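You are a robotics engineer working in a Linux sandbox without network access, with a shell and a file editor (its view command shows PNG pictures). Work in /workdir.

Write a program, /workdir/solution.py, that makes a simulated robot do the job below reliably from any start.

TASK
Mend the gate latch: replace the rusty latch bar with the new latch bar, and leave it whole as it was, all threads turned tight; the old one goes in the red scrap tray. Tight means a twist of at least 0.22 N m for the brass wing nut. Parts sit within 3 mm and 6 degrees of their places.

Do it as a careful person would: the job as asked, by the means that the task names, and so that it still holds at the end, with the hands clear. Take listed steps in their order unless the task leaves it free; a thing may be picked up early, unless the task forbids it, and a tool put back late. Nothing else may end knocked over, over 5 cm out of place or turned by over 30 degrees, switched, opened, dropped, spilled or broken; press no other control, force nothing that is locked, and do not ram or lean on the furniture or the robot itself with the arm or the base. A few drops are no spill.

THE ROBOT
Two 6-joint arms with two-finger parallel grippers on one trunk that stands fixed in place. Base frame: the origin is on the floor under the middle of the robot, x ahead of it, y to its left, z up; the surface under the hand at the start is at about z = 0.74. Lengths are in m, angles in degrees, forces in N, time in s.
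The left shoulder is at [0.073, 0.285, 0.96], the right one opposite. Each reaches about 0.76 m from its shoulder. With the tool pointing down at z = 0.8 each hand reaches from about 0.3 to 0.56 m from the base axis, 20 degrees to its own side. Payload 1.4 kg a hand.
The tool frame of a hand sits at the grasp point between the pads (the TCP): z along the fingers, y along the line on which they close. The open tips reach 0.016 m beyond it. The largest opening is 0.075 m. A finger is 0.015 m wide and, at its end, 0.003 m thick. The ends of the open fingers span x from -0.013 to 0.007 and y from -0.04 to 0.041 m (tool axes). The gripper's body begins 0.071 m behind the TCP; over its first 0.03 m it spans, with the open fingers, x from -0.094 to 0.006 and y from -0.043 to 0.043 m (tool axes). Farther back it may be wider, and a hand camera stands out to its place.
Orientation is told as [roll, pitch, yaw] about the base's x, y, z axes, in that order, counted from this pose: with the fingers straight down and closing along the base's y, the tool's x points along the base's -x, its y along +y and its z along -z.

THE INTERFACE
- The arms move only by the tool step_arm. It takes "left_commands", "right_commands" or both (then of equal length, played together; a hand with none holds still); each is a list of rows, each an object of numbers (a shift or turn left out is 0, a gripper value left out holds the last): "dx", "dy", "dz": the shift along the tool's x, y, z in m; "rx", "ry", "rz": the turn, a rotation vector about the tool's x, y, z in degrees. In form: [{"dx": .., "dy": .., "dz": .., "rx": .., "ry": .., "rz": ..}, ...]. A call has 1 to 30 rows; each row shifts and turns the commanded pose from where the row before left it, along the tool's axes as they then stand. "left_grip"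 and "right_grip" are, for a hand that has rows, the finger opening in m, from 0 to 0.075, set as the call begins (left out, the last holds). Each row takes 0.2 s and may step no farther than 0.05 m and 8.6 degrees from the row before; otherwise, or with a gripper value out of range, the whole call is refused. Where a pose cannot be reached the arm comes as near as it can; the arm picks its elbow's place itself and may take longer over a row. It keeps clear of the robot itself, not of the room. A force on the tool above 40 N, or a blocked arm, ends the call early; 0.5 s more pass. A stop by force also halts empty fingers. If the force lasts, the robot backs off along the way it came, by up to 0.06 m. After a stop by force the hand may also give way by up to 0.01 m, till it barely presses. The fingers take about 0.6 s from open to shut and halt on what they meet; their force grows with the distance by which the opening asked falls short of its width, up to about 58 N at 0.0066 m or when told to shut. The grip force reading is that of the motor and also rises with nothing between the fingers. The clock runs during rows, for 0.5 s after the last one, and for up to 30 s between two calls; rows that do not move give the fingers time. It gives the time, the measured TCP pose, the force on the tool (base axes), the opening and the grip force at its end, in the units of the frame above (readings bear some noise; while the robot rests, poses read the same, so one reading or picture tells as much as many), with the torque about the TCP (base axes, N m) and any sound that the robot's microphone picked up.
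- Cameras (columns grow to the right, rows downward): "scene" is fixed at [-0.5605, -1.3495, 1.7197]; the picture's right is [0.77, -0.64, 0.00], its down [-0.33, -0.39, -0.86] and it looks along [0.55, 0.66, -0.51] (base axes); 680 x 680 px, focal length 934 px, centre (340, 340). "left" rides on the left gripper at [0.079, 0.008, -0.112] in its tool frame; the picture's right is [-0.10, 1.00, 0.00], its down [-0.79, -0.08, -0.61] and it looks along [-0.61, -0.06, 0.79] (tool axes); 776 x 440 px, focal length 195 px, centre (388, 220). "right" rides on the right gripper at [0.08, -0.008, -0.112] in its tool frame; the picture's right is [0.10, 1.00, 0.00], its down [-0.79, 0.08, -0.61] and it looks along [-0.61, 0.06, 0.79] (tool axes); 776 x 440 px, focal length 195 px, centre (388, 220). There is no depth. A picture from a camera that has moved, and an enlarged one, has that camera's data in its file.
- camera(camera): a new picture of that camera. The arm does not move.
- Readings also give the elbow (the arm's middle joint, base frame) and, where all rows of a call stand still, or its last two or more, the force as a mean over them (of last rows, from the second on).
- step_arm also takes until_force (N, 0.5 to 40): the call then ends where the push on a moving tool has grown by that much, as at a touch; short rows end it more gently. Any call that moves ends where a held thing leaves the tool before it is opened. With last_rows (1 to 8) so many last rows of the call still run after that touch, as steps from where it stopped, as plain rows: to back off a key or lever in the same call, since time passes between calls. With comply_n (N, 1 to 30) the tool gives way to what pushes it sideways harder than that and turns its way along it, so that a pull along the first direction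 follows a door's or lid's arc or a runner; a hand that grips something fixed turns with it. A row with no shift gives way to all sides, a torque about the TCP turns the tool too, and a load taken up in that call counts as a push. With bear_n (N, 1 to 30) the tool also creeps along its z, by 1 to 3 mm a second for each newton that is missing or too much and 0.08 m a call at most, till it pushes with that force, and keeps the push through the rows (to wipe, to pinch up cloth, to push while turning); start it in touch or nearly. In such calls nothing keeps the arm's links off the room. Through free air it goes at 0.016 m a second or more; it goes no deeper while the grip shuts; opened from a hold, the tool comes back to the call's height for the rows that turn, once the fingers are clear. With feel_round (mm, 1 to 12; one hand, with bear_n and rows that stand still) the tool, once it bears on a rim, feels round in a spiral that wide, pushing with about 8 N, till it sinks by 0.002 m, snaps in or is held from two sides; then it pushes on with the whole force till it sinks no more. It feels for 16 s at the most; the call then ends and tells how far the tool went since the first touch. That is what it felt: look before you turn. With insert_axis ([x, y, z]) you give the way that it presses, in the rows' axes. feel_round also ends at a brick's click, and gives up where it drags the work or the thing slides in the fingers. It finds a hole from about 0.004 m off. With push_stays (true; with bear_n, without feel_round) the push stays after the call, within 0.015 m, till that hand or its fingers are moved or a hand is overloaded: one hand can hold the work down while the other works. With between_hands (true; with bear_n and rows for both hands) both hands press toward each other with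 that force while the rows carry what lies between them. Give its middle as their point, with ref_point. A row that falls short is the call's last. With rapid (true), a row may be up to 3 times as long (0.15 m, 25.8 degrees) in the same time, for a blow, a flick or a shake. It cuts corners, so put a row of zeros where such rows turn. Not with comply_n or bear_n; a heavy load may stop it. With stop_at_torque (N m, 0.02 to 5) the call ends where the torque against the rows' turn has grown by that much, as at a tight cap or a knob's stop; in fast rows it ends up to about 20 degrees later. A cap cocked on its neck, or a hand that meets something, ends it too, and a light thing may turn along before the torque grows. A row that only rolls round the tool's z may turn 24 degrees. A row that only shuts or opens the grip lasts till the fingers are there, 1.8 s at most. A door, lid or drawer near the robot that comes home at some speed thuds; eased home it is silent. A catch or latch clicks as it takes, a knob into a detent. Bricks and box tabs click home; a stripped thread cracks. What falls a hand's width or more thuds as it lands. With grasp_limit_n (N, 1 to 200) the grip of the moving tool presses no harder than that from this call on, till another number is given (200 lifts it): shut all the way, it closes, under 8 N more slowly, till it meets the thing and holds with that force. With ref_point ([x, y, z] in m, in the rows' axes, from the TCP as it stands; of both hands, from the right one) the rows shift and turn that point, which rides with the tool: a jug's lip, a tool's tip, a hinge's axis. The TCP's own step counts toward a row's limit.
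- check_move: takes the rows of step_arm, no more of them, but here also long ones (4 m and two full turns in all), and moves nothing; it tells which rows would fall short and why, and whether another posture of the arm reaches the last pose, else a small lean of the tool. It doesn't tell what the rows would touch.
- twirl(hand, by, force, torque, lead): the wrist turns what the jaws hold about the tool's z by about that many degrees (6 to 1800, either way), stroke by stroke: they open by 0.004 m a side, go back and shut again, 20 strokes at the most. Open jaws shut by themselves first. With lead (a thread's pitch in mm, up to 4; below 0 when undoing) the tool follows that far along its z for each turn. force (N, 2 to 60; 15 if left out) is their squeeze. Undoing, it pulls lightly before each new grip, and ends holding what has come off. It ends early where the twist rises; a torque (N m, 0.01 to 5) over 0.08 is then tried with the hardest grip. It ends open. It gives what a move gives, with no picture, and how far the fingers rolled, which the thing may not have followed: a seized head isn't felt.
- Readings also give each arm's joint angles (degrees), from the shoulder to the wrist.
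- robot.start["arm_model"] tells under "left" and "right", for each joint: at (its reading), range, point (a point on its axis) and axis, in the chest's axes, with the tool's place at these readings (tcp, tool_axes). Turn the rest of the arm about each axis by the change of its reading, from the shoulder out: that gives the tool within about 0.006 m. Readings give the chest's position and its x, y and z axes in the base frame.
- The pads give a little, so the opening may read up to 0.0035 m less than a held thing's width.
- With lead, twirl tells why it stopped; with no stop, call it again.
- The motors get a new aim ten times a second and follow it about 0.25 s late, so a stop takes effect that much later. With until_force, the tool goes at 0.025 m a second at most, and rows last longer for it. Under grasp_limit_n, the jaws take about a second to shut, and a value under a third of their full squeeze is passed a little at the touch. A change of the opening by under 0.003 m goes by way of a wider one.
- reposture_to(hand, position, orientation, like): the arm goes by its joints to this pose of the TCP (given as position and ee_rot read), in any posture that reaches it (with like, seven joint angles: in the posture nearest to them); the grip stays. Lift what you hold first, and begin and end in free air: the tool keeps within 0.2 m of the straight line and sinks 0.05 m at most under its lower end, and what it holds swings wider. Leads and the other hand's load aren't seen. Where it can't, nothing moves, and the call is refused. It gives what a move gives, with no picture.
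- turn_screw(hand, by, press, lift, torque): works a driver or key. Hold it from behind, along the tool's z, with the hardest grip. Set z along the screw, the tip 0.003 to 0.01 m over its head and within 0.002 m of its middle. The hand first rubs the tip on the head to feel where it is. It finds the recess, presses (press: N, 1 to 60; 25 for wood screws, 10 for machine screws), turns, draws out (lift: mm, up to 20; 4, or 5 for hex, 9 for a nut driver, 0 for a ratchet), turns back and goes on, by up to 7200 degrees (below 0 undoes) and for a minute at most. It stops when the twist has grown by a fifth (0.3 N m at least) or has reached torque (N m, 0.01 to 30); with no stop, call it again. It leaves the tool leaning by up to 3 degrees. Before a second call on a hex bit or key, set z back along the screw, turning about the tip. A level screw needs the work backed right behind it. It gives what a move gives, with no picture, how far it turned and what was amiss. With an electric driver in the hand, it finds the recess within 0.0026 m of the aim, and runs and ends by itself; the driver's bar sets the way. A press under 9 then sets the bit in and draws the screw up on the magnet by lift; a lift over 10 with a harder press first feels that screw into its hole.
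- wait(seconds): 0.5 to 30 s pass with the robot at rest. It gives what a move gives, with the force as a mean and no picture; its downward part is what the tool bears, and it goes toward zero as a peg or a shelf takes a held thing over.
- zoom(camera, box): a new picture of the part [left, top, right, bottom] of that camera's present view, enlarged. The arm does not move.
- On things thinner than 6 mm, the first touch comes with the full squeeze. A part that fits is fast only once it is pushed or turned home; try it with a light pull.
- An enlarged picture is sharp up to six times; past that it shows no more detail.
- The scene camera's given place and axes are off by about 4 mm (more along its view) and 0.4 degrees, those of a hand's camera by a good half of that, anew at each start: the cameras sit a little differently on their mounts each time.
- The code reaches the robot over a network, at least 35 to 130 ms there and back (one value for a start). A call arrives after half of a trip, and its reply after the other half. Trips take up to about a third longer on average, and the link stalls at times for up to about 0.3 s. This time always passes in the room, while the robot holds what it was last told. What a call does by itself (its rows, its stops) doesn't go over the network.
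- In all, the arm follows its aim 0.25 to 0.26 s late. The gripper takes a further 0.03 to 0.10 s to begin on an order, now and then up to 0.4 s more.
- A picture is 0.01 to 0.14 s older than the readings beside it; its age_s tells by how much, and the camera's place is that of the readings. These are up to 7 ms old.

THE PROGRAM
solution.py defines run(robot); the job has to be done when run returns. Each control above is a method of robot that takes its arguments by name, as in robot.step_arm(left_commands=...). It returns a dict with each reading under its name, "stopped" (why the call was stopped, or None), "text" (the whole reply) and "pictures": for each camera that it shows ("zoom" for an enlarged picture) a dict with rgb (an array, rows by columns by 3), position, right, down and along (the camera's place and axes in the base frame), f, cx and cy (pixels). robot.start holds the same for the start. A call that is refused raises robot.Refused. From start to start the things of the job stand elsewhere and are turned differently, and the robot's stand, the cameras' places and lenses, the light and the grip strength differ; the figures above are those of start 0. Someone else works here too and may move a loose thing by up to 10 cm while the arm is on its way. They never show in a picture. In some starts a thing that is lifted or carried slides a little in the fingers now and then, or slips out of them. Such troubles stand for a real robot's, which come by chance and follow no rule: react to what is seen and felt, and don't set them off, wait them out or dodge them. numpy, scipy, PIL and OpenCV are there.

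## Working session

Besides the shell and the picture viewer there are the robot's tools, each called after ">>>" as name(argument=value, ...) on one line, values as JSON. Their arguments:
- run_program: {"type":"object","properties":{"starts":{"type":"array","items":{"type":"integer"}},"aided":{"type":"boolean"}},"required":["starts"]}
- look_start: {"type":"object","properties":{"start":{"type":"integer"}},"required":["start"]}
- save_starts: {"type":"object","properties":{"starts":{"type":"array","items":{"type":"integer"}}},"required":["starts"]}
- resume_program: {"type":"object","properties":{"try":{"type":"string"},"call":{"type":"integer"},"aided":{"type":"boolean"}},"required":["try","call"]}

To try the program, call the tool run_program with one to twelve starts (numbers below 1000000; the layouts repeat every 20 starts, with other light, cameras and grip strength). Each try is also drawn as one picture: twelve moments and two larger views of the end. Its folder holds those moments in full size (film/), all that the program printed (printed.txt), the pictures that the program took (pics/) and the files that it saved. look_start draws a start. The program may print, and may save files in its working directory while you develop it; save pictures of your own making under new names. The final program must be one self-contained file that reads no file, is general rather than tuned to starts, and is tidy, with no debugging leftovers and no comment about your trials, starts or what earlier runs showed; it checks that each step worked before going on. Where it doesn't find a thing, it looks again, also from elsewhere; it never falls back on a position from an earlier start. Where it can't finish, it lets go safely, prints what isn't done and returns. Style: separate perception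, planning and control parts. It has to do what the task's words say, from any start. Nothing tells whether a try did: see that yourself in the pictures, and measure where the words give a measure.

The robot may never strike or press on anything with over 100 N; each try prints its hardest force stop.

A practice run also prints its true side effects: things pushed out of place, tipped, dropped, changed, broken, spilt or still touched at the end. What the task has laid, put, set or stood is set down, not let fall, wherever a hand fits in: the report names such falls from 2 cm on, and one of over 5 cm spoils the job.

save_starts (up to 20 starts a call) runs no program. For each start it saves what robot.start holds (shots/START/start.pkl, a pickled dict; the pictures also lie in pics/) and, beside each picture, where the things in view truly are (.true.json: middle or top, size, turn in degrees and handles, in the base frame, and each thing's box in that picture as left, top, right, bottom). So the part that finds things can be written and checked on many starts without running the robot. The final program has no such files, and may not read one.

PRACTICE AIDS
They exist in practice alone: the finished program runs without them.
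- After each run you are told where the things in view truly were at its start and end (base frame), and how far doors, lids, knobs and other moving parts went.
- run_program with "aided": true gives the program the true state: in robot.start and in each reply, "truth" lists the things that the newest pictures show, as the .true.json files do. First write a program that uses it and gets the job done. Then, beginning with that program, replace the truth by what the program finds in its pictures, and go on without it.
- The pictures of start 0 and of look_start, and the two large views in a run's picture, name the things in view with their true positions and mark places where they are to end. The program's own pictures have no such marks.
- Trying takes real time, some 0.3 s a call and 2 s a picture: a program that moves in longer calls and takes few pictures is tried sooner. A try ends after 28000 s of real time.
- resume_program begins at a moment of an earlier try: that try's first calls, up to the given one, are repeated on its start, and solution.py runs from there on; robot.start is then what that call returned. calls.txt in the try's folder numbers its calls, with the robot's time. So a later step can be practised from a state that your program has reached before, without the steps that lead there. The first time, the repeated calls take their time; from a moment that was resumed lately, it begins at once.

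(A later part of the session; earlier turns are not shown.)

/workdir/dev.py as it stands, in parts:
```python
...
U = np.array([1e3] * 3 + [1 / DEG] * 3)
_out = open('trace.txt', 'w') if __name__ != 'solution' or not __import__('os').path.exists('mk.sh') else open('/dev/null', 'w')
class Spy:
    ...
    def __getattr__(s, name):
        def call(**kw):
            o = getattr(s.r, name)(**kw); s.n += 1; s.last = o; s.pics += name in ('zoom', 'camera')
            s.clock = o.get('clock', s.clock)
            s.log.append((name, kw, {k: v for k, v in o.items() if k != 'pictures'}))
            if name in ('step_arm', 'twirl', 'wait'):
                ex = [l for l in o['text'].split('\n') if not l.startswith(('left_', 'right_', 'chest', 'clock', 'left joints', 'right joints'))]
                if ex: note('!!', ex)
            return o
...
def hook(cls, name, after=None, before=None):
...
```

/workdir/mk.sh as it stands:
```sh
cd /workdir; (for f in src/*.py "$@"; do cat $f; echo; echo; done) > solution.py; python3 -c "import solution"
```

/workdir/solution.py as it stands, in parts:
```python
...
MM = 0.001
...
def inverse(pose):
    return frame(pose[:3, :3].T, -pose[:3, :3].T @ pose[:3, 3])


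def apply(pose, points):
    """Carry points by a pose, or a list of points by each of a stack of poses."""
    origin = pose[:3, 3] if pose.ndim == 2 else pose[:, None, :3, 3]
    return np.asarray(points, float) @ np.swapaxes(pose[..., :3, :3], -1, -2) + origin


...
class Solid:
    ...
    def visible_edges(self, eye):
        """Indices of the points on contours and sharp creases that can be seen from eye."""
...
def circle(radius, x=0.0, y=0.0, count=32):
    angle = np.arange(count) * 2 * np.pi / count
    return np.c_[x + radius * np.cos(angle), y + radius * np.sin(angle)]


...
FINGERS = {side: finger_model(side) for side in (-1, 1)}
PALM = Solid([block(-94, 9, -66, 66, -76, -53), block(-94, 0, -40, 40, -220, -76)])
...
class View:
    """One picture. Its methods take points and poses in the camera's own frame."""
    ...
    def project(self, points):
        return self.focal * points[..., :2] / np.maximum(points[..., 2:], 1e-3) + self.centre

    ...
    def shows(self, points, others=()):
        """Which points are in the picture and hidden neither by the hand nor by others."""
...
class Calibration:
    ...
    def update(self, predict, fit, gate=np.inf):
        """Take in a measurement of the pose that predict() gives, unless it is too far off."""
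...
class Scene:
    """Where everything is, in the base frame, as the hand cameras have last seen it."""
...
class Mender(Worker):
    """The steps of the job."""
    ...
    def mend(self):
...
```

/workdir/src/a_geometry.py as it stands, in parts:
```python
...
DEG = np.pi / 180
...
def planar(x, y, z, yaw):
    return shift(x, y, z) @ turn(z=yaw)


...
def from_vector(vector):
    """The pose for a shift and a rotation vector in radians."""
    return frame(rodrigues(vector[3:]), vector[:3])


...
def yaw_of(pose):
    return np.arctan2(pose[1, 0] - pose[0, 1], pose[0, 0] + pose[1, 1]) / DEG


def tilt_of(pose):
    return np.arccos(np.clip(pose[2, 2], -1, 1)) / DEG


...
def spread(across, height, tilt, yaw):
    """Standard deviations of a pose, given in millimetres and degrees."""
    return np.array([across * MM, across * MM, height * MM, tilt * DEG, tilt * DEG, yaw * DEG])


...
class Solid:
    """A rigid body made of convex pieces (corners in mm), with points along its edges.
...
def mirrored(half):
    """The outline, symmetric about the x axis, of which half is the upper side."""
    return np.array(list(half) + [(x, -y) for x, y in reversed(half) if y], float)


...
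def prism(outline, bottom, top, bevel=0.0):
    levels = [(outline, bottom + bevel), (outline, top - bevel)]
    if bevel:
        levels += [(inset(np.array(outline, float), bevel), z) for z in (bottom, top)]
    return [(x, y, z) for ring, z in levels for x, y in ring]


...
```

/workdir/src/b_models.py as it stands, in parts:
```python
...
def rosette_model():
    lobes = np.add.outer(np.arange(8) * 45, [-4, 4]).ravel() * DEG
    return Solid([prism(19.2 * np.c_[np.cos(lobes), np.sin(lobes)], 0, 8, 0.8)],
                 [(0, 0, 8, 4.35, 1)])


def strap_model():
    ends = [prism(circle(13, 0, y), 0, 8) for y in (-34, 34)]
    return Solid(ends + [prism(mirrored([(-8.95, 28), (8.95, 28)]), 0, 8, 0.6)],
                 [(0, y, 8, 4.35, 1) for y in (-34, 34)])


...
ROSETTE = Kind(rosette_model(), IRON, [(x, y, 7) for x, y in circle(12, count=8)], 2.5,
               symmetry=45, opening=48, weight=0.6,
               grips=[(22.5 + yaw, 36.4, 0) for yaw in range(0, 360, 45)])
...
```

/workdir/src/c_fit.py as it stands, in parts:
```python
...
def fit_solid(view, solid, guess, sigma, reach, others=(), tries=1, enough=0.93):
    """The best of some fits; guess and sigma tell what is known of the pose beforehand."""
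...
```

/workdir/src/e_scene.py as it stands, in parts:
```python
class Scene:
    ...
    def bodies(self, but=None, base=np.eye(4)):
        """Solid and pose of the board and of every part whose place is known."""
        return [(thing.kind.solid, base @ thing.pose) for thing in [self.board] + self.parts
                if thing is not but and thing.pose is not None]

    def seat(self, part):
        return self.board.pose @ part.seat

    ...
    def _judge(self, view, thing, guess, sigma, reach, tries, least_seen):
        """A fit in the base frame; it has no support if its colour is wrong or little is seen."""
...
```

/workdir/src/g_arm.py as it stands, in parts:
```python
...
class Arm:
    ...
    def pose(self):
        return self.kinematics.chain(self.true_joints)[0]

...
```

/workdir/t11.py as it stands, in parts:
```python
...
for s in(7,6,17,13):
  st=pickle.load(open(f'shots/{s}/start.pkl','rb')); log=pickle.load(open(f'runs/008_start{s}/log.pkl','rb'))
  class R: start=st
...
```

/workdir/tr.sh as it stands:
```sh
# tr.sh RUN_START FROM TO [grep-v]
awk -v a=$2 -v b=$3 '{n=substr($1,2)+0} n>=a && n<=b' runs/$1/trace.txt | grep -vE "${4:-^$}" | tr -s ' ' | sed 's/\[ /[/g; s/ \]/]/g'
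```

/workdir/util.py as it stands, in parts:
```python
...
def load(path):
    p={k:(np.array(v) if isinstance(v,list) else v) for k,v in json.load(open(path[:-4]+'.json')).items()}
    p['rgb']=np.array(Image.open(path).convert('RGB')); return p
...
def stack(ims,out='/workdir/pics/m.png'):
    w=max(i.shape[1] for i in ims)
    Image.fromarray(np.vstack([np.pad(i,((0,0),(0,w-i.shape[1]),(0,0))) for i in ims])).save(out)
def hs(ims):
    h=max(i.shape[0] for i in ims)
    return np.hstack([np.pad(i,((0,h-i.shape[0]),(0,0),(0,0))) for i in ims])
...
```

View /workdir/runs/009_start6/film.png

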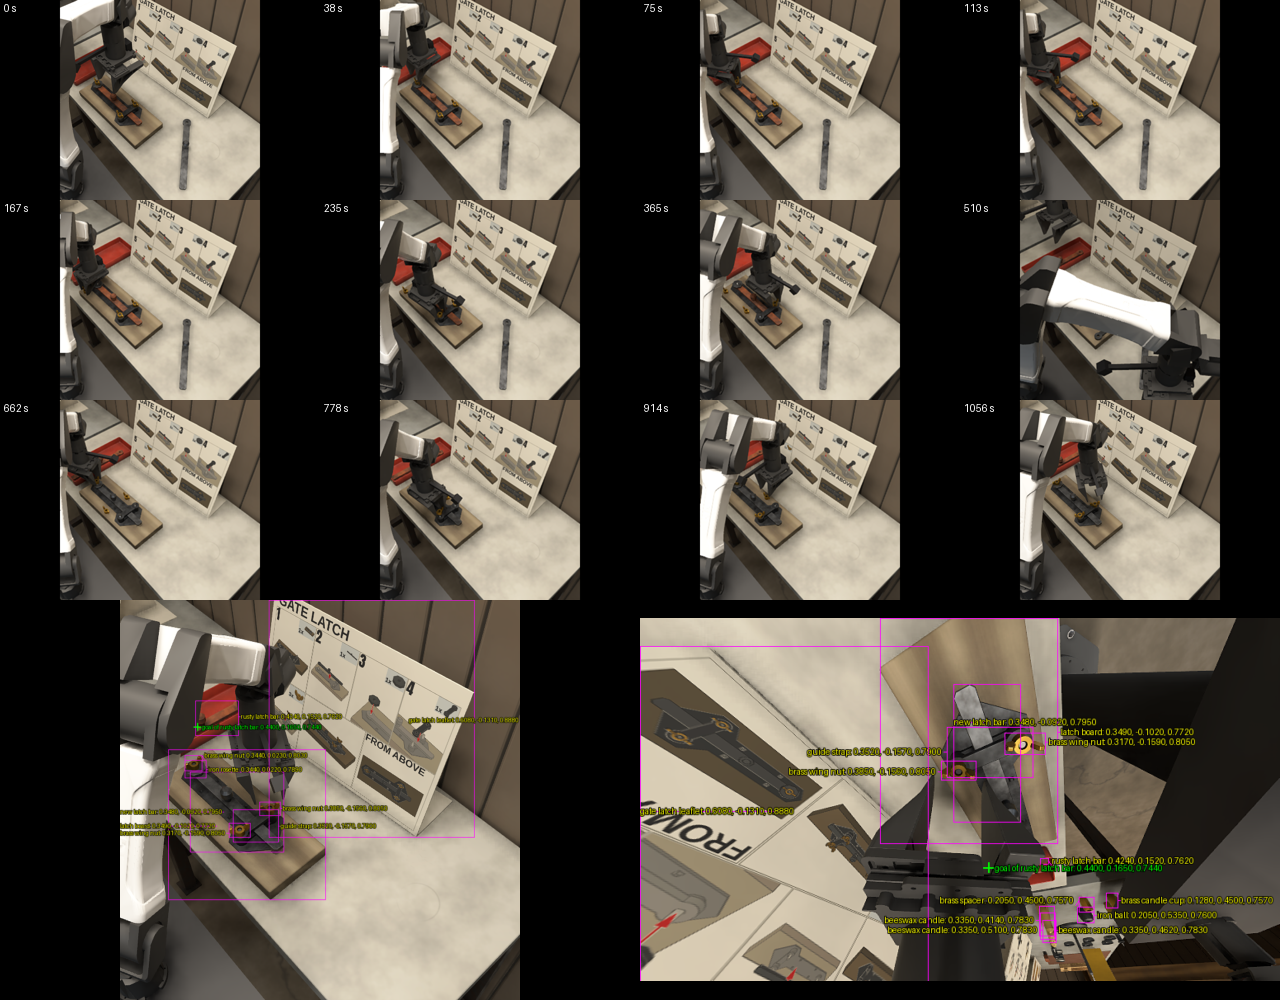

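```bash
cd /workdir && sh tr.sh 009_start1 336 346 'align|rest' | cut -c1-170; echo; sh tr.sh 009_start1 381 410 'align|rest' | cut -c1-170; ls runs/009_start1/pics | tail -60 | grep png | tr '\n' ' '; grep -n -E "^(386|388|389|405)" runs/009_start1/calls.txt | cut -c1-200
```

```text
[336 524s] arm l 23 at [404.8 170.6 813.9 0.2 -5.7 -75.3] off [-0.3 1.7 -0.4 0.2 -0.3 -0.1] o21.5 F [-0.2 -0.7 -3.3] T0.00
[337 524s] measure rusty bar True [(0.97, 154)] [-206.3 25.7 7. 1.7 -67.7] err[7.8 -2.6 -2.1] yaw-0.3 tilt2
[338 524s] seek scrap tray True [(0.84, 206), (0.7, 212), (0.65, 211)] [386.4 161.1 736.1 0.4 -0.4] err[-3.5 -3.9 -4.4] yaw-0.4 tilt0
[338 524s] transfer left [0.2 -5.7 -75.3] [-0.4 -7.6 -75.3] c0.3
[339 526s] arm l 1 at [399.3 167.4 806.4 -0.5 -7.3 -75.2] off [-1.3 2.7 -3. 0.2 0.1 0.] o21.5 F [3.9 -1.1 -5.] T-0.04
[340 526s] measure rusty bar True [(0.98, 154)] [-200.2 22.1 -0.9 0.6 -67.8] err[8.2 -3. -1.3] yaw-0.4 tilt0
[341 526s] seek scrap tray True [(0.78, 127), (0.77, 127), (0.0, 215)] [393.3 57.5 744. 1.4 0.8] err[3.1 -107.2 3.5] yaw0.8 tilt0
[341 526s] == press_down left 
[342 531s] arm l 15 at [401.8 164.6 771.2 -0.2 -7.6 -75.4] off [1.2 0. 5. 0.1 -0.1 -0.2] o21.5 F [0.5 0.3 1.] T-0.05
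[342 531s] == let_go left 
[343 532s] arm l 1 at [401.7 164.3 771.5 -0.2 -7.6 -75.7] off [0. 0. 0.3 -0. -0. -0.2] o21.5 F [-2. 1.7 -3.2] T0.03
[344 533s] arm l 1 at [402.3 164. 772.4 -0.2 -7.6 -75.6] off [0.6 -0.3 1.2 -0. 0. -0.1] o38.5 F [-0.5 1. -1.3] T-0.01
[345 534s] arm l 4 at [401.3 164.4 802.3 -0.4 -7.5 -75.7] off [-0.4 0.1 -0.9 0.1 0.2 -0.2] o38.5 F [-0.5 -0.2 -1.6] T0.00
[346 534s] measure rusty bar True [(0.97, 173)] [-198.5 25.6 -35.2 0.3 -68.] err[7.8 -3.5 -1.2] yaw-0.6 tilt0
[346 534s] TROUBLE the rusty bar is not in the tray
[346 534s] == recover
[346 534s] == let_go left 

[381 576s] measure new bar True [(0.83, 143)] [-0.7 0.6 0.2 0.1 0.] err[7.1 -2.9 0.5] yaw-0.6 tilt0
[381 576s] == fit rosette
[381 576s] == take rosette 
[381 576s] transfer right [0.2 -7.5 -45.2] [0. -8. -45.1] c0.4
[382 579s] arm r 4 at [337.5 -38.4 821.2 0.4 -7.6 -45.] off [-0.4 1.2 1.1 0.1 -0.2 0.3] o48.4 F [-1.1 0.2 2.1] T0.01
[383 579s] measure rosette True [(0.96, 86)] [49.9 -46.6 -15.3 0.4 -0.6] err[6.4 -2.1 1.7] yaw-1.2 tilt0
[384 581s] arm r 5 at [337.9 -38.3 787.9 -0.3 -7.9 -45.4] off [-0.4 0.5 0.2 0.1 -0. 0.3] o48.4 F [0.5 -0.4 0.6] T0.02
[385 581s] measure rosette True [(0.92, 88)] [49.7 -46.8 -15.4 0.6 0.5] err[6.3 -2. 1.6] yaw-0.2 tilt0
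[386 582s] arm r 1 at [338. -39.1 786.9 -0.5 -7.9 -45.6] off [0. -0.2 -0.6 -0.7 0.9 -1.] o34.1 F [-0.2 -1.9 2.] T0.01
[387 584s] arm r 3 at [338.6 -38.7 797.8 0.6 -8.1 -45.3] off [0.7 0.2 -1.7 -0.1 -0. -0.6] o34.1 F [-0.5 1.2 -2.] T-0.05
[388 584s] measure rosette True [(0.98, 66)] [49.5 -46.8 -4.5 1.4 0.6] err[6.3 -1.8 1.5] yaw-0.1 tilt1
[388 584s] == thread_on right 
[389 587s] !! ['stopped in row 9 (right hand): the held thing left the tool; the commanded pose is now the measured one']
[389 587s] TROUBLE the right arm fell short: stopped in row 9 (right hand): the held thing left the tool; the commanded pose is now the measured one
[389 587s] == recover
[389 587s] == let_go right 
[390 588s] arm r 1 at [401.5 -13.2 826.6 -0.8 -8. -45.7] off [-0.1 -1.4 -3.1 -0.1 0.1 -0.1] o0.0 F [1.6 1.7 1.1] T0.00
[391 589s] arm r 1 at [401.2 -13.7 826.2 -0.9 -7.9 -45.7] off [-0.4 -1.9 -3.6 -0.1 0.2 -0.1] o12.0 F [-0.4 0.4 0.1] T-0.01
[392 590s] arm r 4 at [403.4 -13. 858.4 -0.9 -8. -45.7] off [1.8 -1.2 -3.3 -0.2 0.2 -0.1] o12.0 F [0.1 0.8 -1.5] T-0.01
[392 590s] == find rosette
[393 593s] arm r 6 at [379.6 -14.3 899.9 -0.1 0. -0.2] off [1.1 -0.4 -0.1 -0.1 0. -0.2] o75.0 F [-0.5 -1.1 0.] T-0.04
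[394 593s] seek rosette False [(0.0, 39), (0.0, 39), (0.0, 39)] [0.4 1.1 27.6 0.3 0.1] err[8.6 -3.9 27.6] yaw5.4 tilt0
[395 593s] seek rosette False [(0.19, 48), (0.0, 39), (0.0, 38)] [0.4 1.1 27.6 0.3 0.1] err[8.6 -3.9 27.6] yaw5.4 tilt0
[396 597s] arm r 14 at [353.3 -429.4 900.4 -0.3 0.4 -0.6] off [-1.1 -1. 0.4 -0.3 0.4 -0.6] o75.0 F [-2.8 1.3 -1.1] T-0.02
[397 597s] seek rosette False [(0.29, 57), (0.0, 37), (0.0, 24)] [0.4 1.1 27.6 0.3 0.1] err[8.6 -3.9 27.6] yaw5.4 tilt0
[398 597s] seek rosette False [(0.44, 71), (0.44, 69), (0.44, 46)] [0.4 1.1 27.6 0.3 0.1] err[8.6 -3.9 27.6] yaw5.4 tilt0
[399 601s] arm r 11 at [353.7 -125.5 899.6 0.4 0.3 0.1] off [-0.8 2.9 -0.4 0.4 0.3 0.1] o75.0 F [-2.3 -2.1 -1.] T0.03
[400 601s] seek rosette True [(0.84, 47), (0.82, 44), (0.0, 25)] [-6.9 3.3 -7.4 6.3 0.1] err[13.8 2.1 -7.4] yaw5.4 tilt0
[400 601s] == fit rosette
[400 601s] == take rosette 
[400 601s] transfer right [3.2 -2.6 44.6] [0. -8. 44.8] c0.4
[401 604s] arm r 7 at [407.2 -10.8 827.6 2.8 -2.4 44.7] off [-0.9 -1.1 -0.2 -0.4 -0.1 0.1] o48.0 F [-5. -3.8 0.4] T-0.03
[402 604s] measure rosette True [(0.76, 54)] [-3. 1. -3.4 5.8 -2.8] err[10.2 -0.7 -3.4] yaw2.5 tilt0
[403 606s] arm r 4 at [406.3 -13.6 802.1 3.9 -4.3 41.6] off [2. -0.8 2.4 0.3 -0.5 -0.1] o48.0 F [0. 0.6 1.5] T0.01
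[404 606s] measure rosette True [(0.88, 72)] [0.6 -0.5 1. 2.4 -4.6] err[7.2 -3.5 1.] yaw0.8 tilt0
[405 607s] arm r 1 at [407.8 -12.4 805.8 2.4 -5.7 40.2] off [7.5 3.3 1.8 -0.6 1. 0.2] o48.0 F [6.6 3. 0.2] T0.01
[406 608s] arm r 1 at [407.7 -7.9 812.8 2.3 -8.1 39.9] off [7.4 7.8 8.8 0.8 -0.8 -0.1] o48.0 F [2.3 1.2 -1.6] T0.02
[407 609s] arm r 1 at [406.4 -9. 810.2 2.3 -8.9 39.9] off [6. 6.8 6.2 1.3 -1.5 -0.1] o48.0 F [0.4 0.4 0.2] T0.02
[408 610s] arm r 1 at [407.7 -9.8 810.8 1.9 -9.5 39.9] off [7.4 6. 6.8 1.4 -2.2 -0.1] o7.0 F [2.7 3.3 -0.5] T-0.04
[408 610s] TROUBLE the fingers have not got the rosette
[408 610s] == recover
[408 610s] == let_go right 
[409 611s] arm r 1 at [407.9 -9.9 810.7 1.8 -9.5 39.9] off [0.1 -0.1 -0.1 -0.1 -0.1 -0.1] o7.0 F [1. 1. -0.4] T0.01
[410 612s] arm r 1 at [407.8 -9.9 810.7 1.8 -9.5 39.9] off [0.1 -0.2 -0.1 -0.1 -0.1 -0.1] o19.0 F [1.6 0.8 -0.7] T-0.02
401_zoom.png 404_zoom.png 409_zoom.png 411_zoom.png 413_zoom.png 420_zoom.png 422_zoom.png 427_zoom.png 429_zoom.png 431_zoom.png 435_zoom.png 441_zoom.png 442_right.png 444_zoom.png 445_right.png 447_zoom.png 449_zoom.png 451_zoom.png 461_zoom.png 462_right.png 464_zoom.png 465_right.png 467_zoom.png 469_zoom.png 471_zoom.png 480_zoom.png 481_right.png 483_zoom.png 484_right.png 487_zoom.png 386:386 582.5 s step_arm
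388:388 583.7 s zoom
389:389 587.2 s step_arm
405:405 607.3 s step_arm
```

```bash
cd /workdir
cat > replay.py <<'E'
# replay.py RUN : rerun the run's own solution on its log, and save snaps.pkl
import sys,glob,pickle,importlib.util,numpy as np
from util import load
d='runs/'+sys.argv[1]
sp=importlib.util.spec_from_file_location('solution',d+'/solution.py'); S=importlib.util.module_from_spec(sp); sys.modules['solution']=S; sp.loader.exec_module(S)
log=pickle.load(open(d+'/log.pkl','rb')); pics=[p for p in sorted(glob.glob(d+'/pics/*.png'),key=lambda p:int(p.split('/')[-1].split('_')[0])) if '/000_' not in p]
st=pickle.load(open(f"shots/{int(d.split('start')[1])}/start.pkl",'rb'))
class R:
    start=st; Refused=KeyError; i=0; k=0
    def __getattr__(s,n):
        def f(**kw):
            name,_,o=log[s.i]; assert name==n,(s.i,name,n); s.i+=1; o=dict(o)
            if n in('zoom','camera'): o['pictures']={('zoom' if n=='zoom' else kw['camera']):load(pics[s.k])}; s.k+=1
            return o
        return f
r=R(); snaps=[]
def snap(tag):
    def f(sc,view,th,*a,**k): snaps.append(dict(tag=tag,n=r.i,pic=r.k,name=th.name,pose=view.pose,blinds=[b[1] for b in view.blinds],white=view.white,things={t.name:t.pose for t in sc.parts+[sc.board,sc.tray,sc.leaflet]},args=a,truth=log[r.i-1][2].get('truth')))
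    return f
def aft(res,sc,view,th,*a,**k): snaps[-1].update(ok=res,after=th.pose)
S.hook(S.Scene,'measure',aft,snap('measure')); S.hook(S.Scene,'seek',aft,snap('seek'))
try: S.Mender(r).mend()
except Exception as e: print(repr(e))
print(r.i,len(log),len(snaps)); pickle.dump(snaps,open(d+'/snaps.pkl','wb'))
E
export OMP_NUM_THREADS=1 OPENBLAS_NUM_THREADS=1; (python3 replay.py 009_start0; python3 replay.py 009_start1) & python3 replay.py 009_start6; wait
cat > sn.py <<'E'
import glob,pickle,sys,time
from solution import *
from util import load,stack,hs
np.set_printoptions(suppress=True, linewidth=200, precision=1)
def snaps(run):
    d=glob.glob('runs/'+run)[0]; pics=[p for p in sorted(glob.glob(d+'/pics/*.png'),key=lambda p:int(p.split('/')[-1].split('_')[0])) if '/000_' not in p]
    L=pickle.load(open(d+'/snaps.pkl','rb'))
    for s in L: s['file']=pics[s['pic']-1]
    return L
_st=pickle.load(open('shots/0/start.pkl','rb'))
def restore(s):
    class R: start=_st
    sc=Scene(R); T={t.name:t for t in sc.parts+[sc.board,sc.tray,sc.leaflet]}
    for n,p in s['things'].items(): T[n].pose=p
    v=View(load(s['file']),s['white']); v.pose=s['pose']; v.blinds=list(zip([FINGERS[-1],FINGERS[1],PALM],s['blinds'],[.8*MM,.8*MM,0]))
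    return sc,v,T[s['name']]
def draw(v,items,box=None,k=1):
    im=cv2.resize((255*(v.rgb/255)**.75).astype(np.uint8),None,fx=k,fy=k,interpolation=cv2.INTER_CUBIC); tc=inverse(v.pose); 
    for (so,p),c in zip(items,[(0,255,0),(255,0,255),(0,255,255),(255,255,0)]*9):
        q=apply(tc@p,so.points[so.visible_edges(inverse(tc@p)[:3,3])]); px=(v.project(q)+.5)*k
        for u,w in px[v.shows(q)].astype(int): cv2.circle(im,(int(u),int(w)),1 if k>1 else 0,c,-1)
    if box is not None:
        c=((v.project(apply(tc,box[0]))+.5)*k).astype(int); r=box[1]*k; im=np.pad(im,((r,r),(r,r),(0,0))); c=np.clip(c,0,np.array(im.shape[1::-1])-2*r); im=im[c[1]:c[1]+2*r,c[0]:c[0]+2*r]
    return im
E
cat > t19.py <<'E'
from sn import *
ims=[]
for run,ns in(('009_start0',(312,365,395)),('009_start1',(383,388,404))):
    row=[];row2=[]
    for s in snaps(run):
        if s['n'] in ns:
            sc,v,th=restore(s); row.append(draw(v,[(th.kind.solid,s['after'])],(s['after'][:3,3]+(0,0,.004),62),3)); row2.append(draw(v,[],(s['after'][:3,3]+(0,0,.004),62),3))
    ims+=[hs(row)]
stack(ims+[hs(row2)])
E
python3 t19.py
```

```text
Trouble: the tray is not under the hand
738 738 166
Trouble: the tray is not under the hand
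Trouble: the rosette does not sit right
Trouble: the rosette does not sit right
Trouble: the rosette does not sit right
525 525 138
Trouble: the rusty bar is not in the tray
Trouble: the right arm fell short: stopped in row 9 (right hand): the held thing left the tool; the commanded pose is now the measured one
Trouble: the fingers have not got the rosette
Trouble: the fingers have not got the rosette
438 438 111
```

View /workdir/pics/m.png

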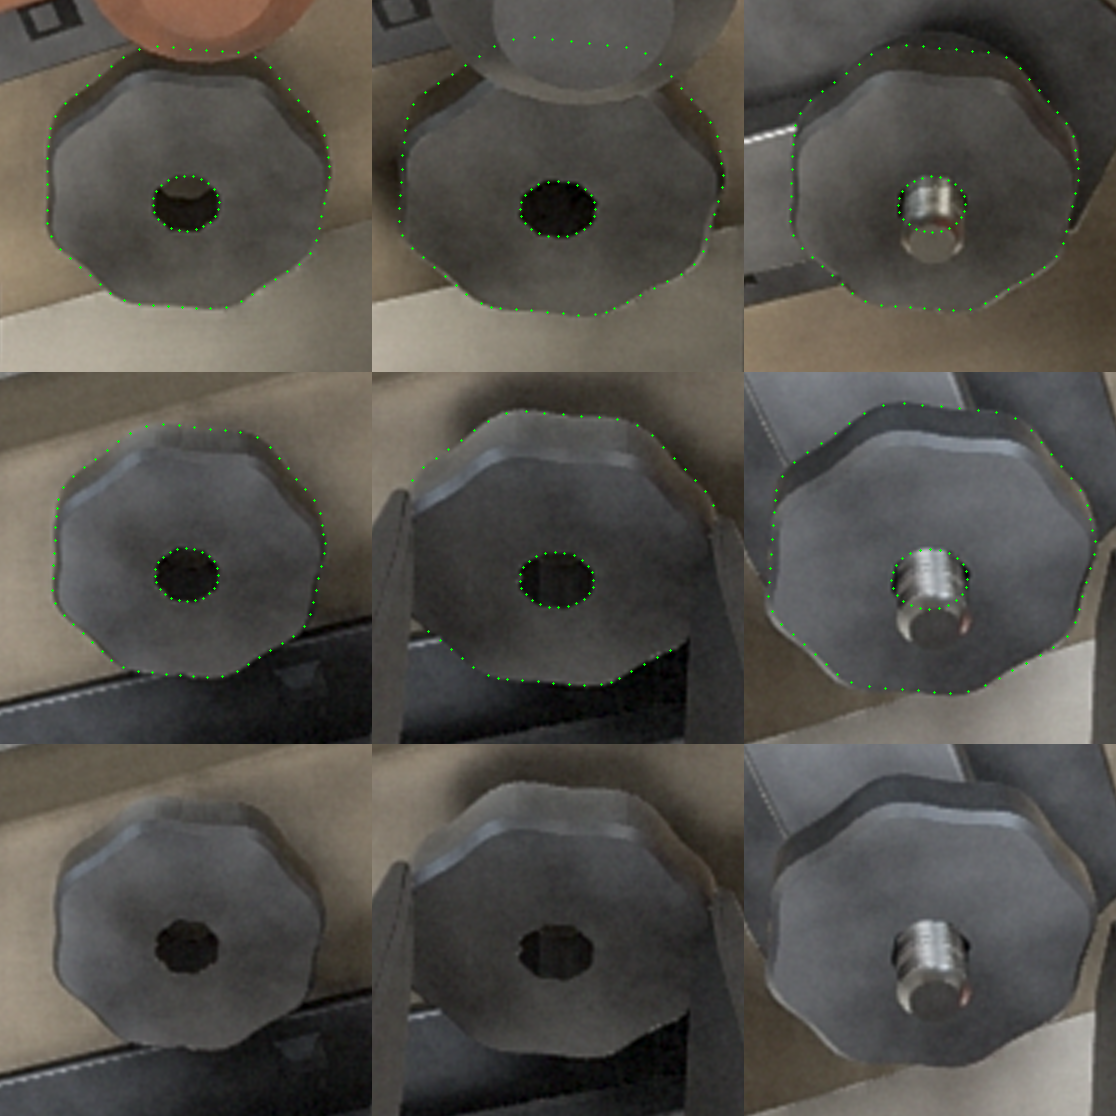

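```bash
cd /workdir && cat > t20.py <<'E'
from sn import *
name=sys.argv[1]; D=[]
tn={'rosette':'iron rosette','strap':'guide strap'}[name]
for run in('009_start0','009_start1','009_start6'):
    for s in snaps(run):
        if s['name']==name and s['tag']=='measure' and s['ok']:
            t=[t for t in s['truth'] if t['name']==tn]
            if t and t[0]['tilt']<=1: D.append((restore(s),s['after'],t[0]['centre'][2]-.004))
def ev(tag,so):
    E=[];S=[];X=[]
    for (sc,v,th),p,z in D:
        tc=inverse(v.pose); o=sc.bodies(th,tc); g=tc@p
        for _ in range(2): f=fit_solid(v,so,g,spread(3,3,2,4),.002,o); g=f.pose
        q=v.pose@g; E.append(q[2,3]-z); S.append(f.support); r=inverse(sc.seat(th))@q
        if r[2,3]<.016 and np.hypot(*r[:2,3])<.004: X.append(r[:2,3])
    print(tag,len(E),f'z {np.mean(E)*1e3:.2f}+-{np.std(E)*1e3:.2f} sup {np.mean(S):.3f} min {np.min(S):.2f}','xy',(np.mean(X,0)*1e3).round(2).tolist(),(np.std(X,0)*1e3).round(2).tolist())
if name=='rosette':
  for r,a,b,h in((19.2,4,.8,4.35),(19.45,4,.8,4.35),(19.2,7,.8,4.35),(19.2,6,.5,4.35),(19.1,8,.5,4.35),(19.3,6,.8,4.35),(19.3,6,.8,4.2),(19.1,6,0,4.35)):
    lobes=np.add.outer(np.arange(8)*45,[-a,a]).ravel()*DEG
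    ev((r,a,b,h),Solid([prism(r*np.c_[np.cos(lobes),np.sin(lobes)],0,8,b)],[(0,0,8,h,1)]))
else:
  for r,w,b,y in((13,8.95,.6,34),(13,9,0,34),(13.1,9,.6,34.1),(13.1,9.1,.3,34)):
    ev((r,w,b,y),Solid([prism(circle(r,0,k),0,8) for k in(-y,y)]+[prism(mirrored([(-w,28),(w,28)]),0,8,b)],[(0,k,8,4.35,1) for k in(-y,y)]))
E
export OMP_NUM_THREADS=1; python3 t20.py rosette > /tmp/a & python3 t20.py strap; wait; cat /tmp/a
cat > t19.py <<'E'
from sn import *
ims=[]
for run,ns in(('009_start0',(325,)),('009_start1',(341,)),('009_start6',(329,436))):
    for s in snaps(run):
        if s['n'] in ns:
            sc,v,th=restore(s); ims.append(draw(v,[(th.kind.solid,th.pose),(th.kind.solid,s['after'])]))
stack([hs(ims[:2]),hs(ims[2:])])
E
python3 t19.py
```

```text
(13, 8.95, 0.6, 34) 23 z 0.44+-0.30 sup 0.899 min 0.78 xy [-0.06, -0.04] [0.22, 0.3]
(13, 9, 0, 34) 23 z 0.27+-0.29 sup 0.891 min 0.77 xy [-0.07, 0.03] [0.22, 0.29]
(13.1, 9, 0.6, 34.1) 23 z -0.34+-0.26 sup 0.899 min 0.78 xy [-0.11, 0.45] [0.22, 0.32]
(13.1, 9.1, 0.3, 34) 23 z -0.48+-0.28 sup 0.891 min 0.75 xy [-0.12, 0.47] [0.24, 0.32]
(19.2, 4, 0.8, 4.35) 63 z 1.26+-1.61 sup 0.923 min 0.79 xy [-0.78, -0.3] [1.3, 1.05]
(19.45, 4, 0.8, 4.35) 63 z -0.22+-1.63 sup 0.927 min 0.83 xy [-0.64, 0.33] [1.26, 0.87]
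(19.2, 7, 0.8, 4.35) 63 z -0.10+-1.54 sup 0.915 min 0.82 xy [-0.62, 0.24] [1.08, 0.97]
(19.2, 6, 0.5, 4.35) 63 z -0.19+-1.56 sup 0.918 min 0.81 xy [-0.53, 0.24] [1.09, 0.93]
(19.1, 8, 0.5, 4.35) 63 z -0.45+-1.26 sup 0.889 min 0.77 xy [-0.5, 0.57] [1.0, 1.15]
(19.3, 6, 0.8, 4.35) 63 z -0.17+-1.59 sup 0.920 min 0.80 xy [-0.64, 0.28] [1.19, 0.92]
(19.3, 6, 0.8, 4.2) 63 z -0.16+-1.63 sup 0.913 min 0.80 xy [-0.63, 0.33] [1.22, 0.94]
(19.1, 6, 0, 4.35) 63 z -1.28+-1.70 sup 0.832 min 0.62 xy [-0.21, 0.91] [1.02, 1.42]
```

View /workdir/pics/m.png

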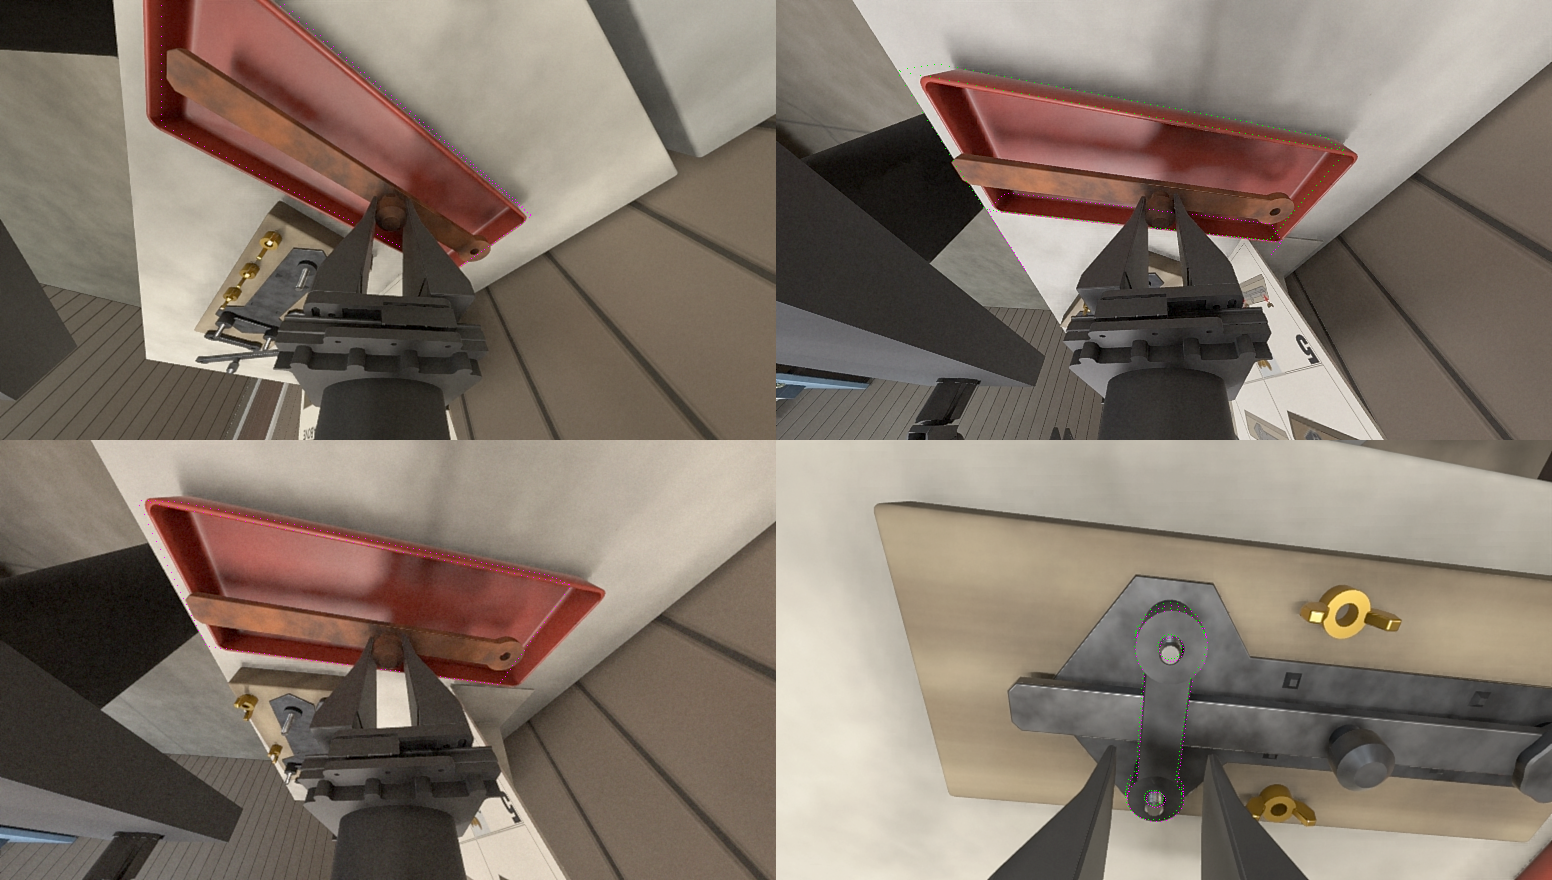

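```bash
cd /workdir && sed -i 's/prism(19.2 \* np/prism(19.42 * np/; s/prism(circle(13, 0, y), 0, 8)/prism(circle(13.04, 0, y), 0, 8)/' src/b_models.py && sh mk.sh && cat > t21.py <<'E'
from sn import *
ims=[]
for run in('009_start0','009_start1','009_start6'):
    for s in snaps(run):
        if s['name']=='rosette' and s['tag']=='measure' and s['ok']:
            t=[t for t in s['truth'] if t['name']=='iron rosette'][0]
            sc,v,th=restore(s); tc=inverse(v.pose); o=sc.bodies(th,tc); g=tc@s['after']
            for _ in range(2): f=fit_solid(v,ROSETTE.solid,g,spread(3,3,2,4),.002,o); g=f.pose
            q=v.pose@g; e=(q[2,3]+.004-t['centre'][2])*1e3; r=inverse(sc.seat(th))@q
            if abs(e)>1 or (r[2,3]<.016 and .001<np.hypot(*r[:2,3])<.005):
                print(run,s['n'],f'{e:.1f} {f.support:.2f}',r[:3,3]*1e3,tilt_of(q).round(1),t['tilt']); ims.append(draw(v,[(th.kind.solid,q)],(q[:3,3]+(0,0,.004),62),2))
stack([hs(ims[i:i+5]) for i in range(0,len(ims),5)])
E
python3 t21.py
```

```text
009_start0 298 1.4 0.86 [-0.8 -0.7  1.4] 0.9 0
009_start0 369 1.0 0.97 [117.4  45.3  -5. ] 1.1 1
009_start0 373 1.1 0.95 [-0.8 -0.  20.1] 0.6 0
009_start0 408 -1.5 0.86 [-2.2  1.1 -1.5] 10.8 0
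009_start0 410 -4.5 0.90 [-4.1  1.2 -4.5] 3.0 0
009_start0 416 -7.0 0.93 [-5.4  0.9  1. ] 4.4 1
009_start0 423 1.7 0.93 [ 0.3  0.3 14.7] 0.4 3
009_start0 425 -5.5 0.98 [-5.6  1.8 -4.5] 1.9 2
009_start0 431 -2.1 0.89 [-2.   1.4 -2.1] 6.9 0
009_start0 444 -1.9 0.86 [-2.1  1.6 -1.9] 7.0 0
009_start0 446 -4.3 0.97 [-3.2  1.5 -4.3] 1.4 0
009_start0 453 1.5 0.89 [ 0.2 -0.2 19.5] 0.6 2
009_start0 460 1.3 0.90 [-0.9  0.8 18.3] 0.7 2
009_start0 469 1.1 0.92 [-1.8  1.7 18.1] 0.3 1
009_start0 478 1.1 0.91 [-2.7  1.7 18.1] 2.1 2
009_start0 493 1.1 0.94 [-1.9  0.4 18.1] 1.1 2
009_start0 495 1.2 0.88 [ 0.5 -0.9 15.2] 0.6 1
009_start0 501 1.2 0.89 [-1.   0.5 18.2] 1.7 1
009_start0 507 1.4 0.88 [ 0.  -0.2 13.4] 0.7 1
009_start0 509 -3.2 0.94 [-4.1  0.4 -3.2] 2.1 1
009_start0 514 -0.4 0.92 [-1.3  0.3 -0.4] 8.4 0
009_start1 307 -1.4 0.94 [-0.1  0.7 -1.4] 0.9 0
009_start1 309 -2.2 0.90 [-0.8  1.2 -2.2] 3.1 0
009_start1 402 -2.5 0.87 [-2.1  0.7 -2.5] 4.8 0
009_start1 404 1.1 0.92 [ 0.7 -0.1  1.1] 1.7 0
009_start1 421 -3.0 0.85 [-3.   0.4 -3. ] 7.2 0
009_start6 295 1.1 0.88 [-0.2 -1.   1.1] 2.1 0
009_start6 305 2.1 0.95 [-15.1  47.2  -5.9] 0.9 0
009_start6 310 2.4 0.99 [-15.   47.5 -14.6] 1.3 0
009_start6 364 1.5 1.00 [-14.8  48.4 -15.5] 1.0 0
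009_start6 404 1.2 0.94 [ 0.1 -0.2  1.2] 2.7 1
009_start6 409 -0.8 0.83 [ 1.5  2.  -0.8] 9.5 0
```

View /workdir/pics/m.png

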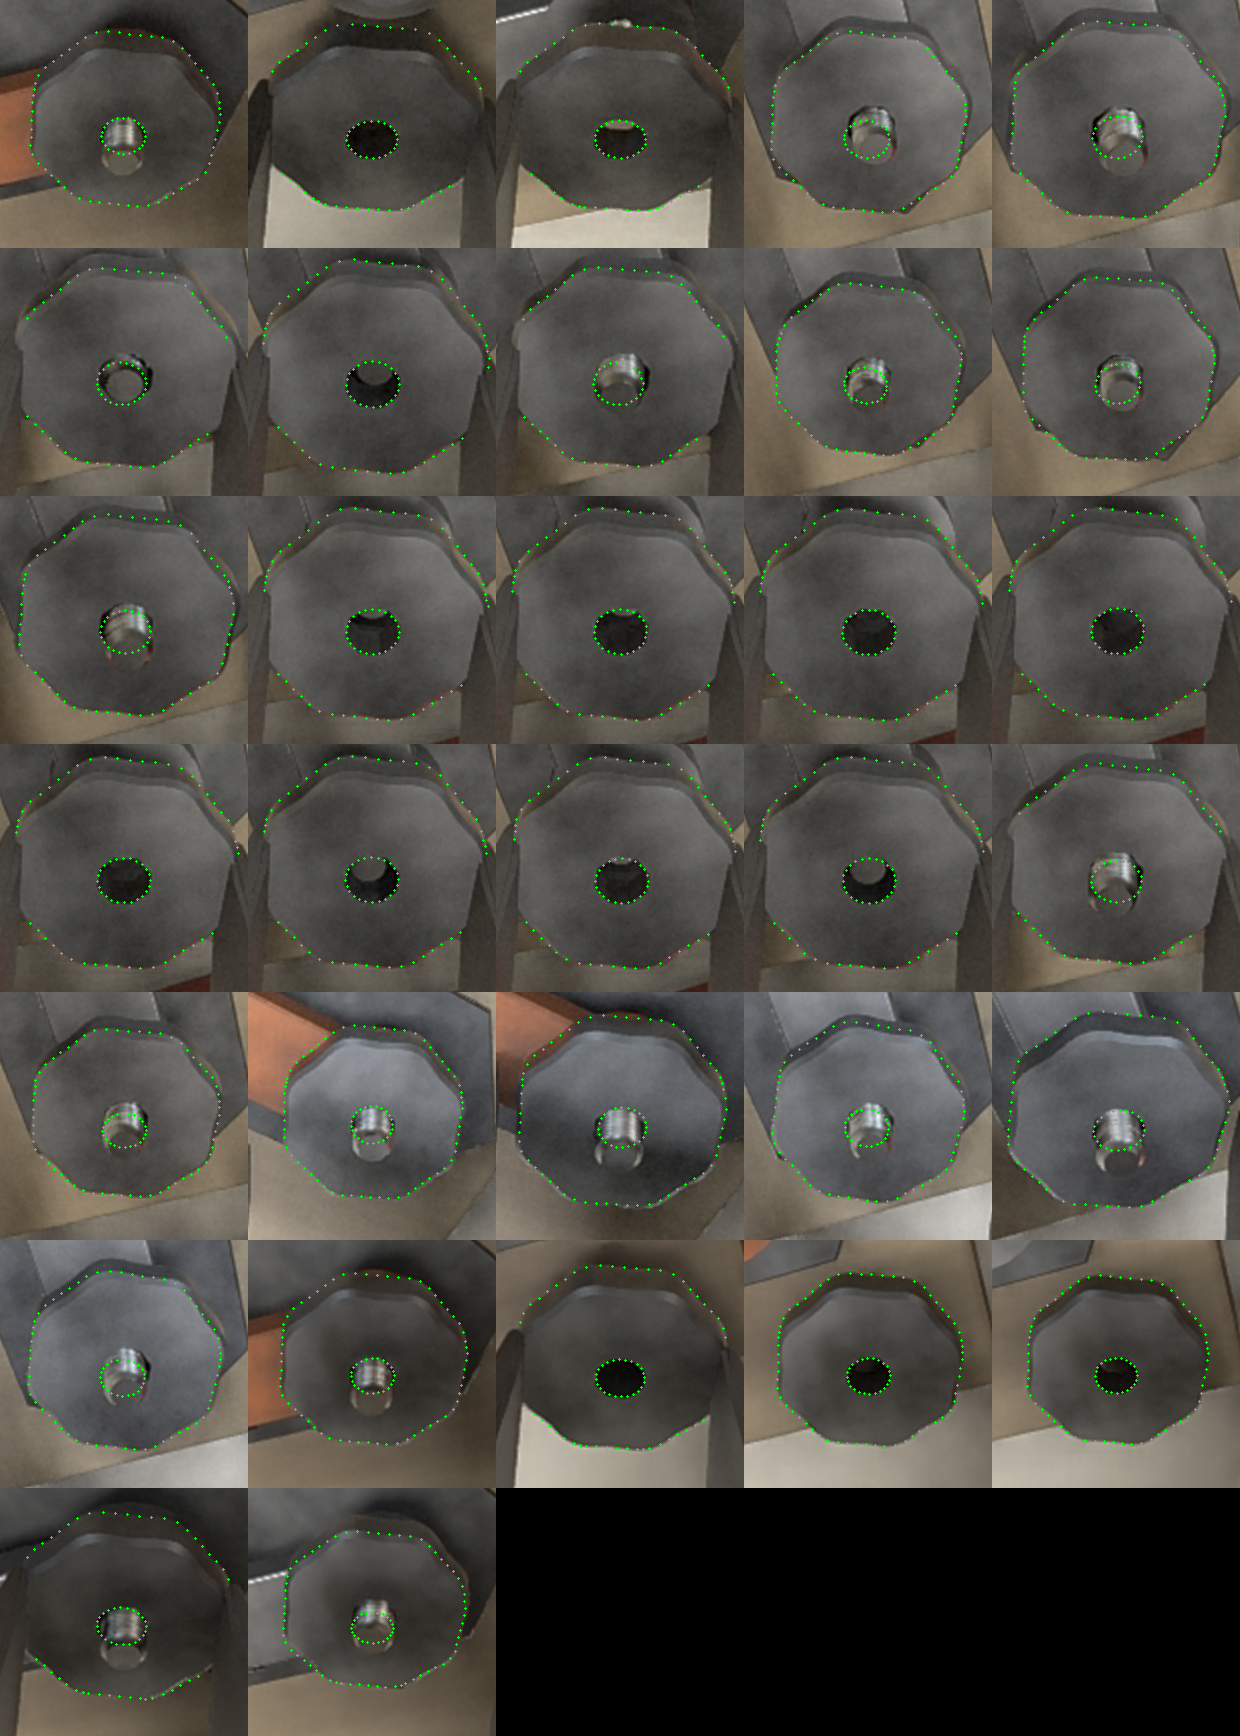

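```bash
cd /workdir && cat > t22.py <<'E'
from sn import *
TN = {'rusty bar': 'rusty latch bar', 'new bar': 'new latch bar', 'rosette': 'iron rosette', 'strap': 'guide strap'}
for name in sys.argv[1].split(','):
  D=[]
  for run in sys.argv[2:]:
    for s in snaps(run):
        if s['name']==name and s['tag']=='measure' and s['ok']:
            t=[t for t in s['truth'] if t['name']==TN[name]]
            if t and t[0]['tilt']<=1: D.append((restore(s),s['after'],t[0]['centre'][2]-(.0185 if 'bar' in name else .004)))
  so=D[0][0][2].kind.solid; dot=np.sum(so.face_a*so.face_b,1); side=np.minimum(abs(so.face_a[:,2]),abs(so.face_b[:,2]))<.1
  for tag,sh in(('old',dot<.5),('side',(dot<.5)|(dot<.75)&side),('both',dot<.75)):
    so.sharp=sh; E=[];S=[];rng=np.random.default_rng(0)
    for (sc,v,th),p,z in D:
        g=planar(p[0,3],p[1,3],z,yaw_of(p))@from_vector(rng.normal(size=6)*spread(1.5,.7,.5,.5))
        f=sc._judge(v,th,g,spread(3,1.5,1.5,4),3.5*MM,8,.25); E.append(apply(f.pose,(.115*('bar' in name),0,0))[2]-z); S.append(f.support)
    E=np.array(E)*1e3; print(name,tag,len(E),f'z {E.mean():.2f}+-{E.std():.2f} max {abs(E).max():.1f} sup {np.mean(S):.3f}',np.sort(S)[:4].round(2).tolist())
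E
export OMP_NUM_THREADS=1; R="009_start0 009_start1 009_start6"; python3 t22.py rosette $R > /tmp/a & python3 t22.py "strap,new bar,rusty bar" $R; wait; cat /tmp/a
```

```text
strap old 23 z 0.20+-0.27 max 0.8 sup 0.899 [0.77, 0.8, 0.81, 0.83]
strap side 23 z 0.20+-0.28 max 0.8 sup 0.898 [0.77, 0.8, 0.82, 0.84]
strap both 23 z 0.11+-0.29 max 0.6 sup 0.898 [0.75, 0.79, 0.79, 0.84]
new bar old 23 z 0.06+-0.60 max 1.7 sup 0.886 [0.52, 0.55, 0.84, 0.85]
new bar side 23 z 0.00+-0.53 max 1.2 sup 0.898 [0.81, 0.84, 0.86, 0.86]
new bar both 23 z 0.31+-0.63 max 1.7 sup 0.890 [0.8, 0.85, 0.85, 0.86]
rusty bar old 13 z 0.17+-1.11 max 3.3 sup 0.958 [0.92, 0.92, 0.94, 0.94]
rusty bar side 13 z 0.06+-1.08 max 3.0 sup 0.961 [0.94, 0.95, 0.95, 0.95]
rusty bar both 13 z 0.39+-1.11 max 3.6 sup 0.863 [0.82, 0.83, 0.83, 0.85]
rosette old 63 z -0.11+-1.38 max 4.1 sup 0.929 [0.83, 0.84, 0.86, 0.86]
rosette side 63 z 0.02+-1.16 max 4.9 sup 0.911 [0.82, 0.84, 0.84, 0.85]
rosette both 63 z 0.60+-0.47 max 2.1 sup 0.880 [0.81, 0.81, 0.82, 0.82]
```

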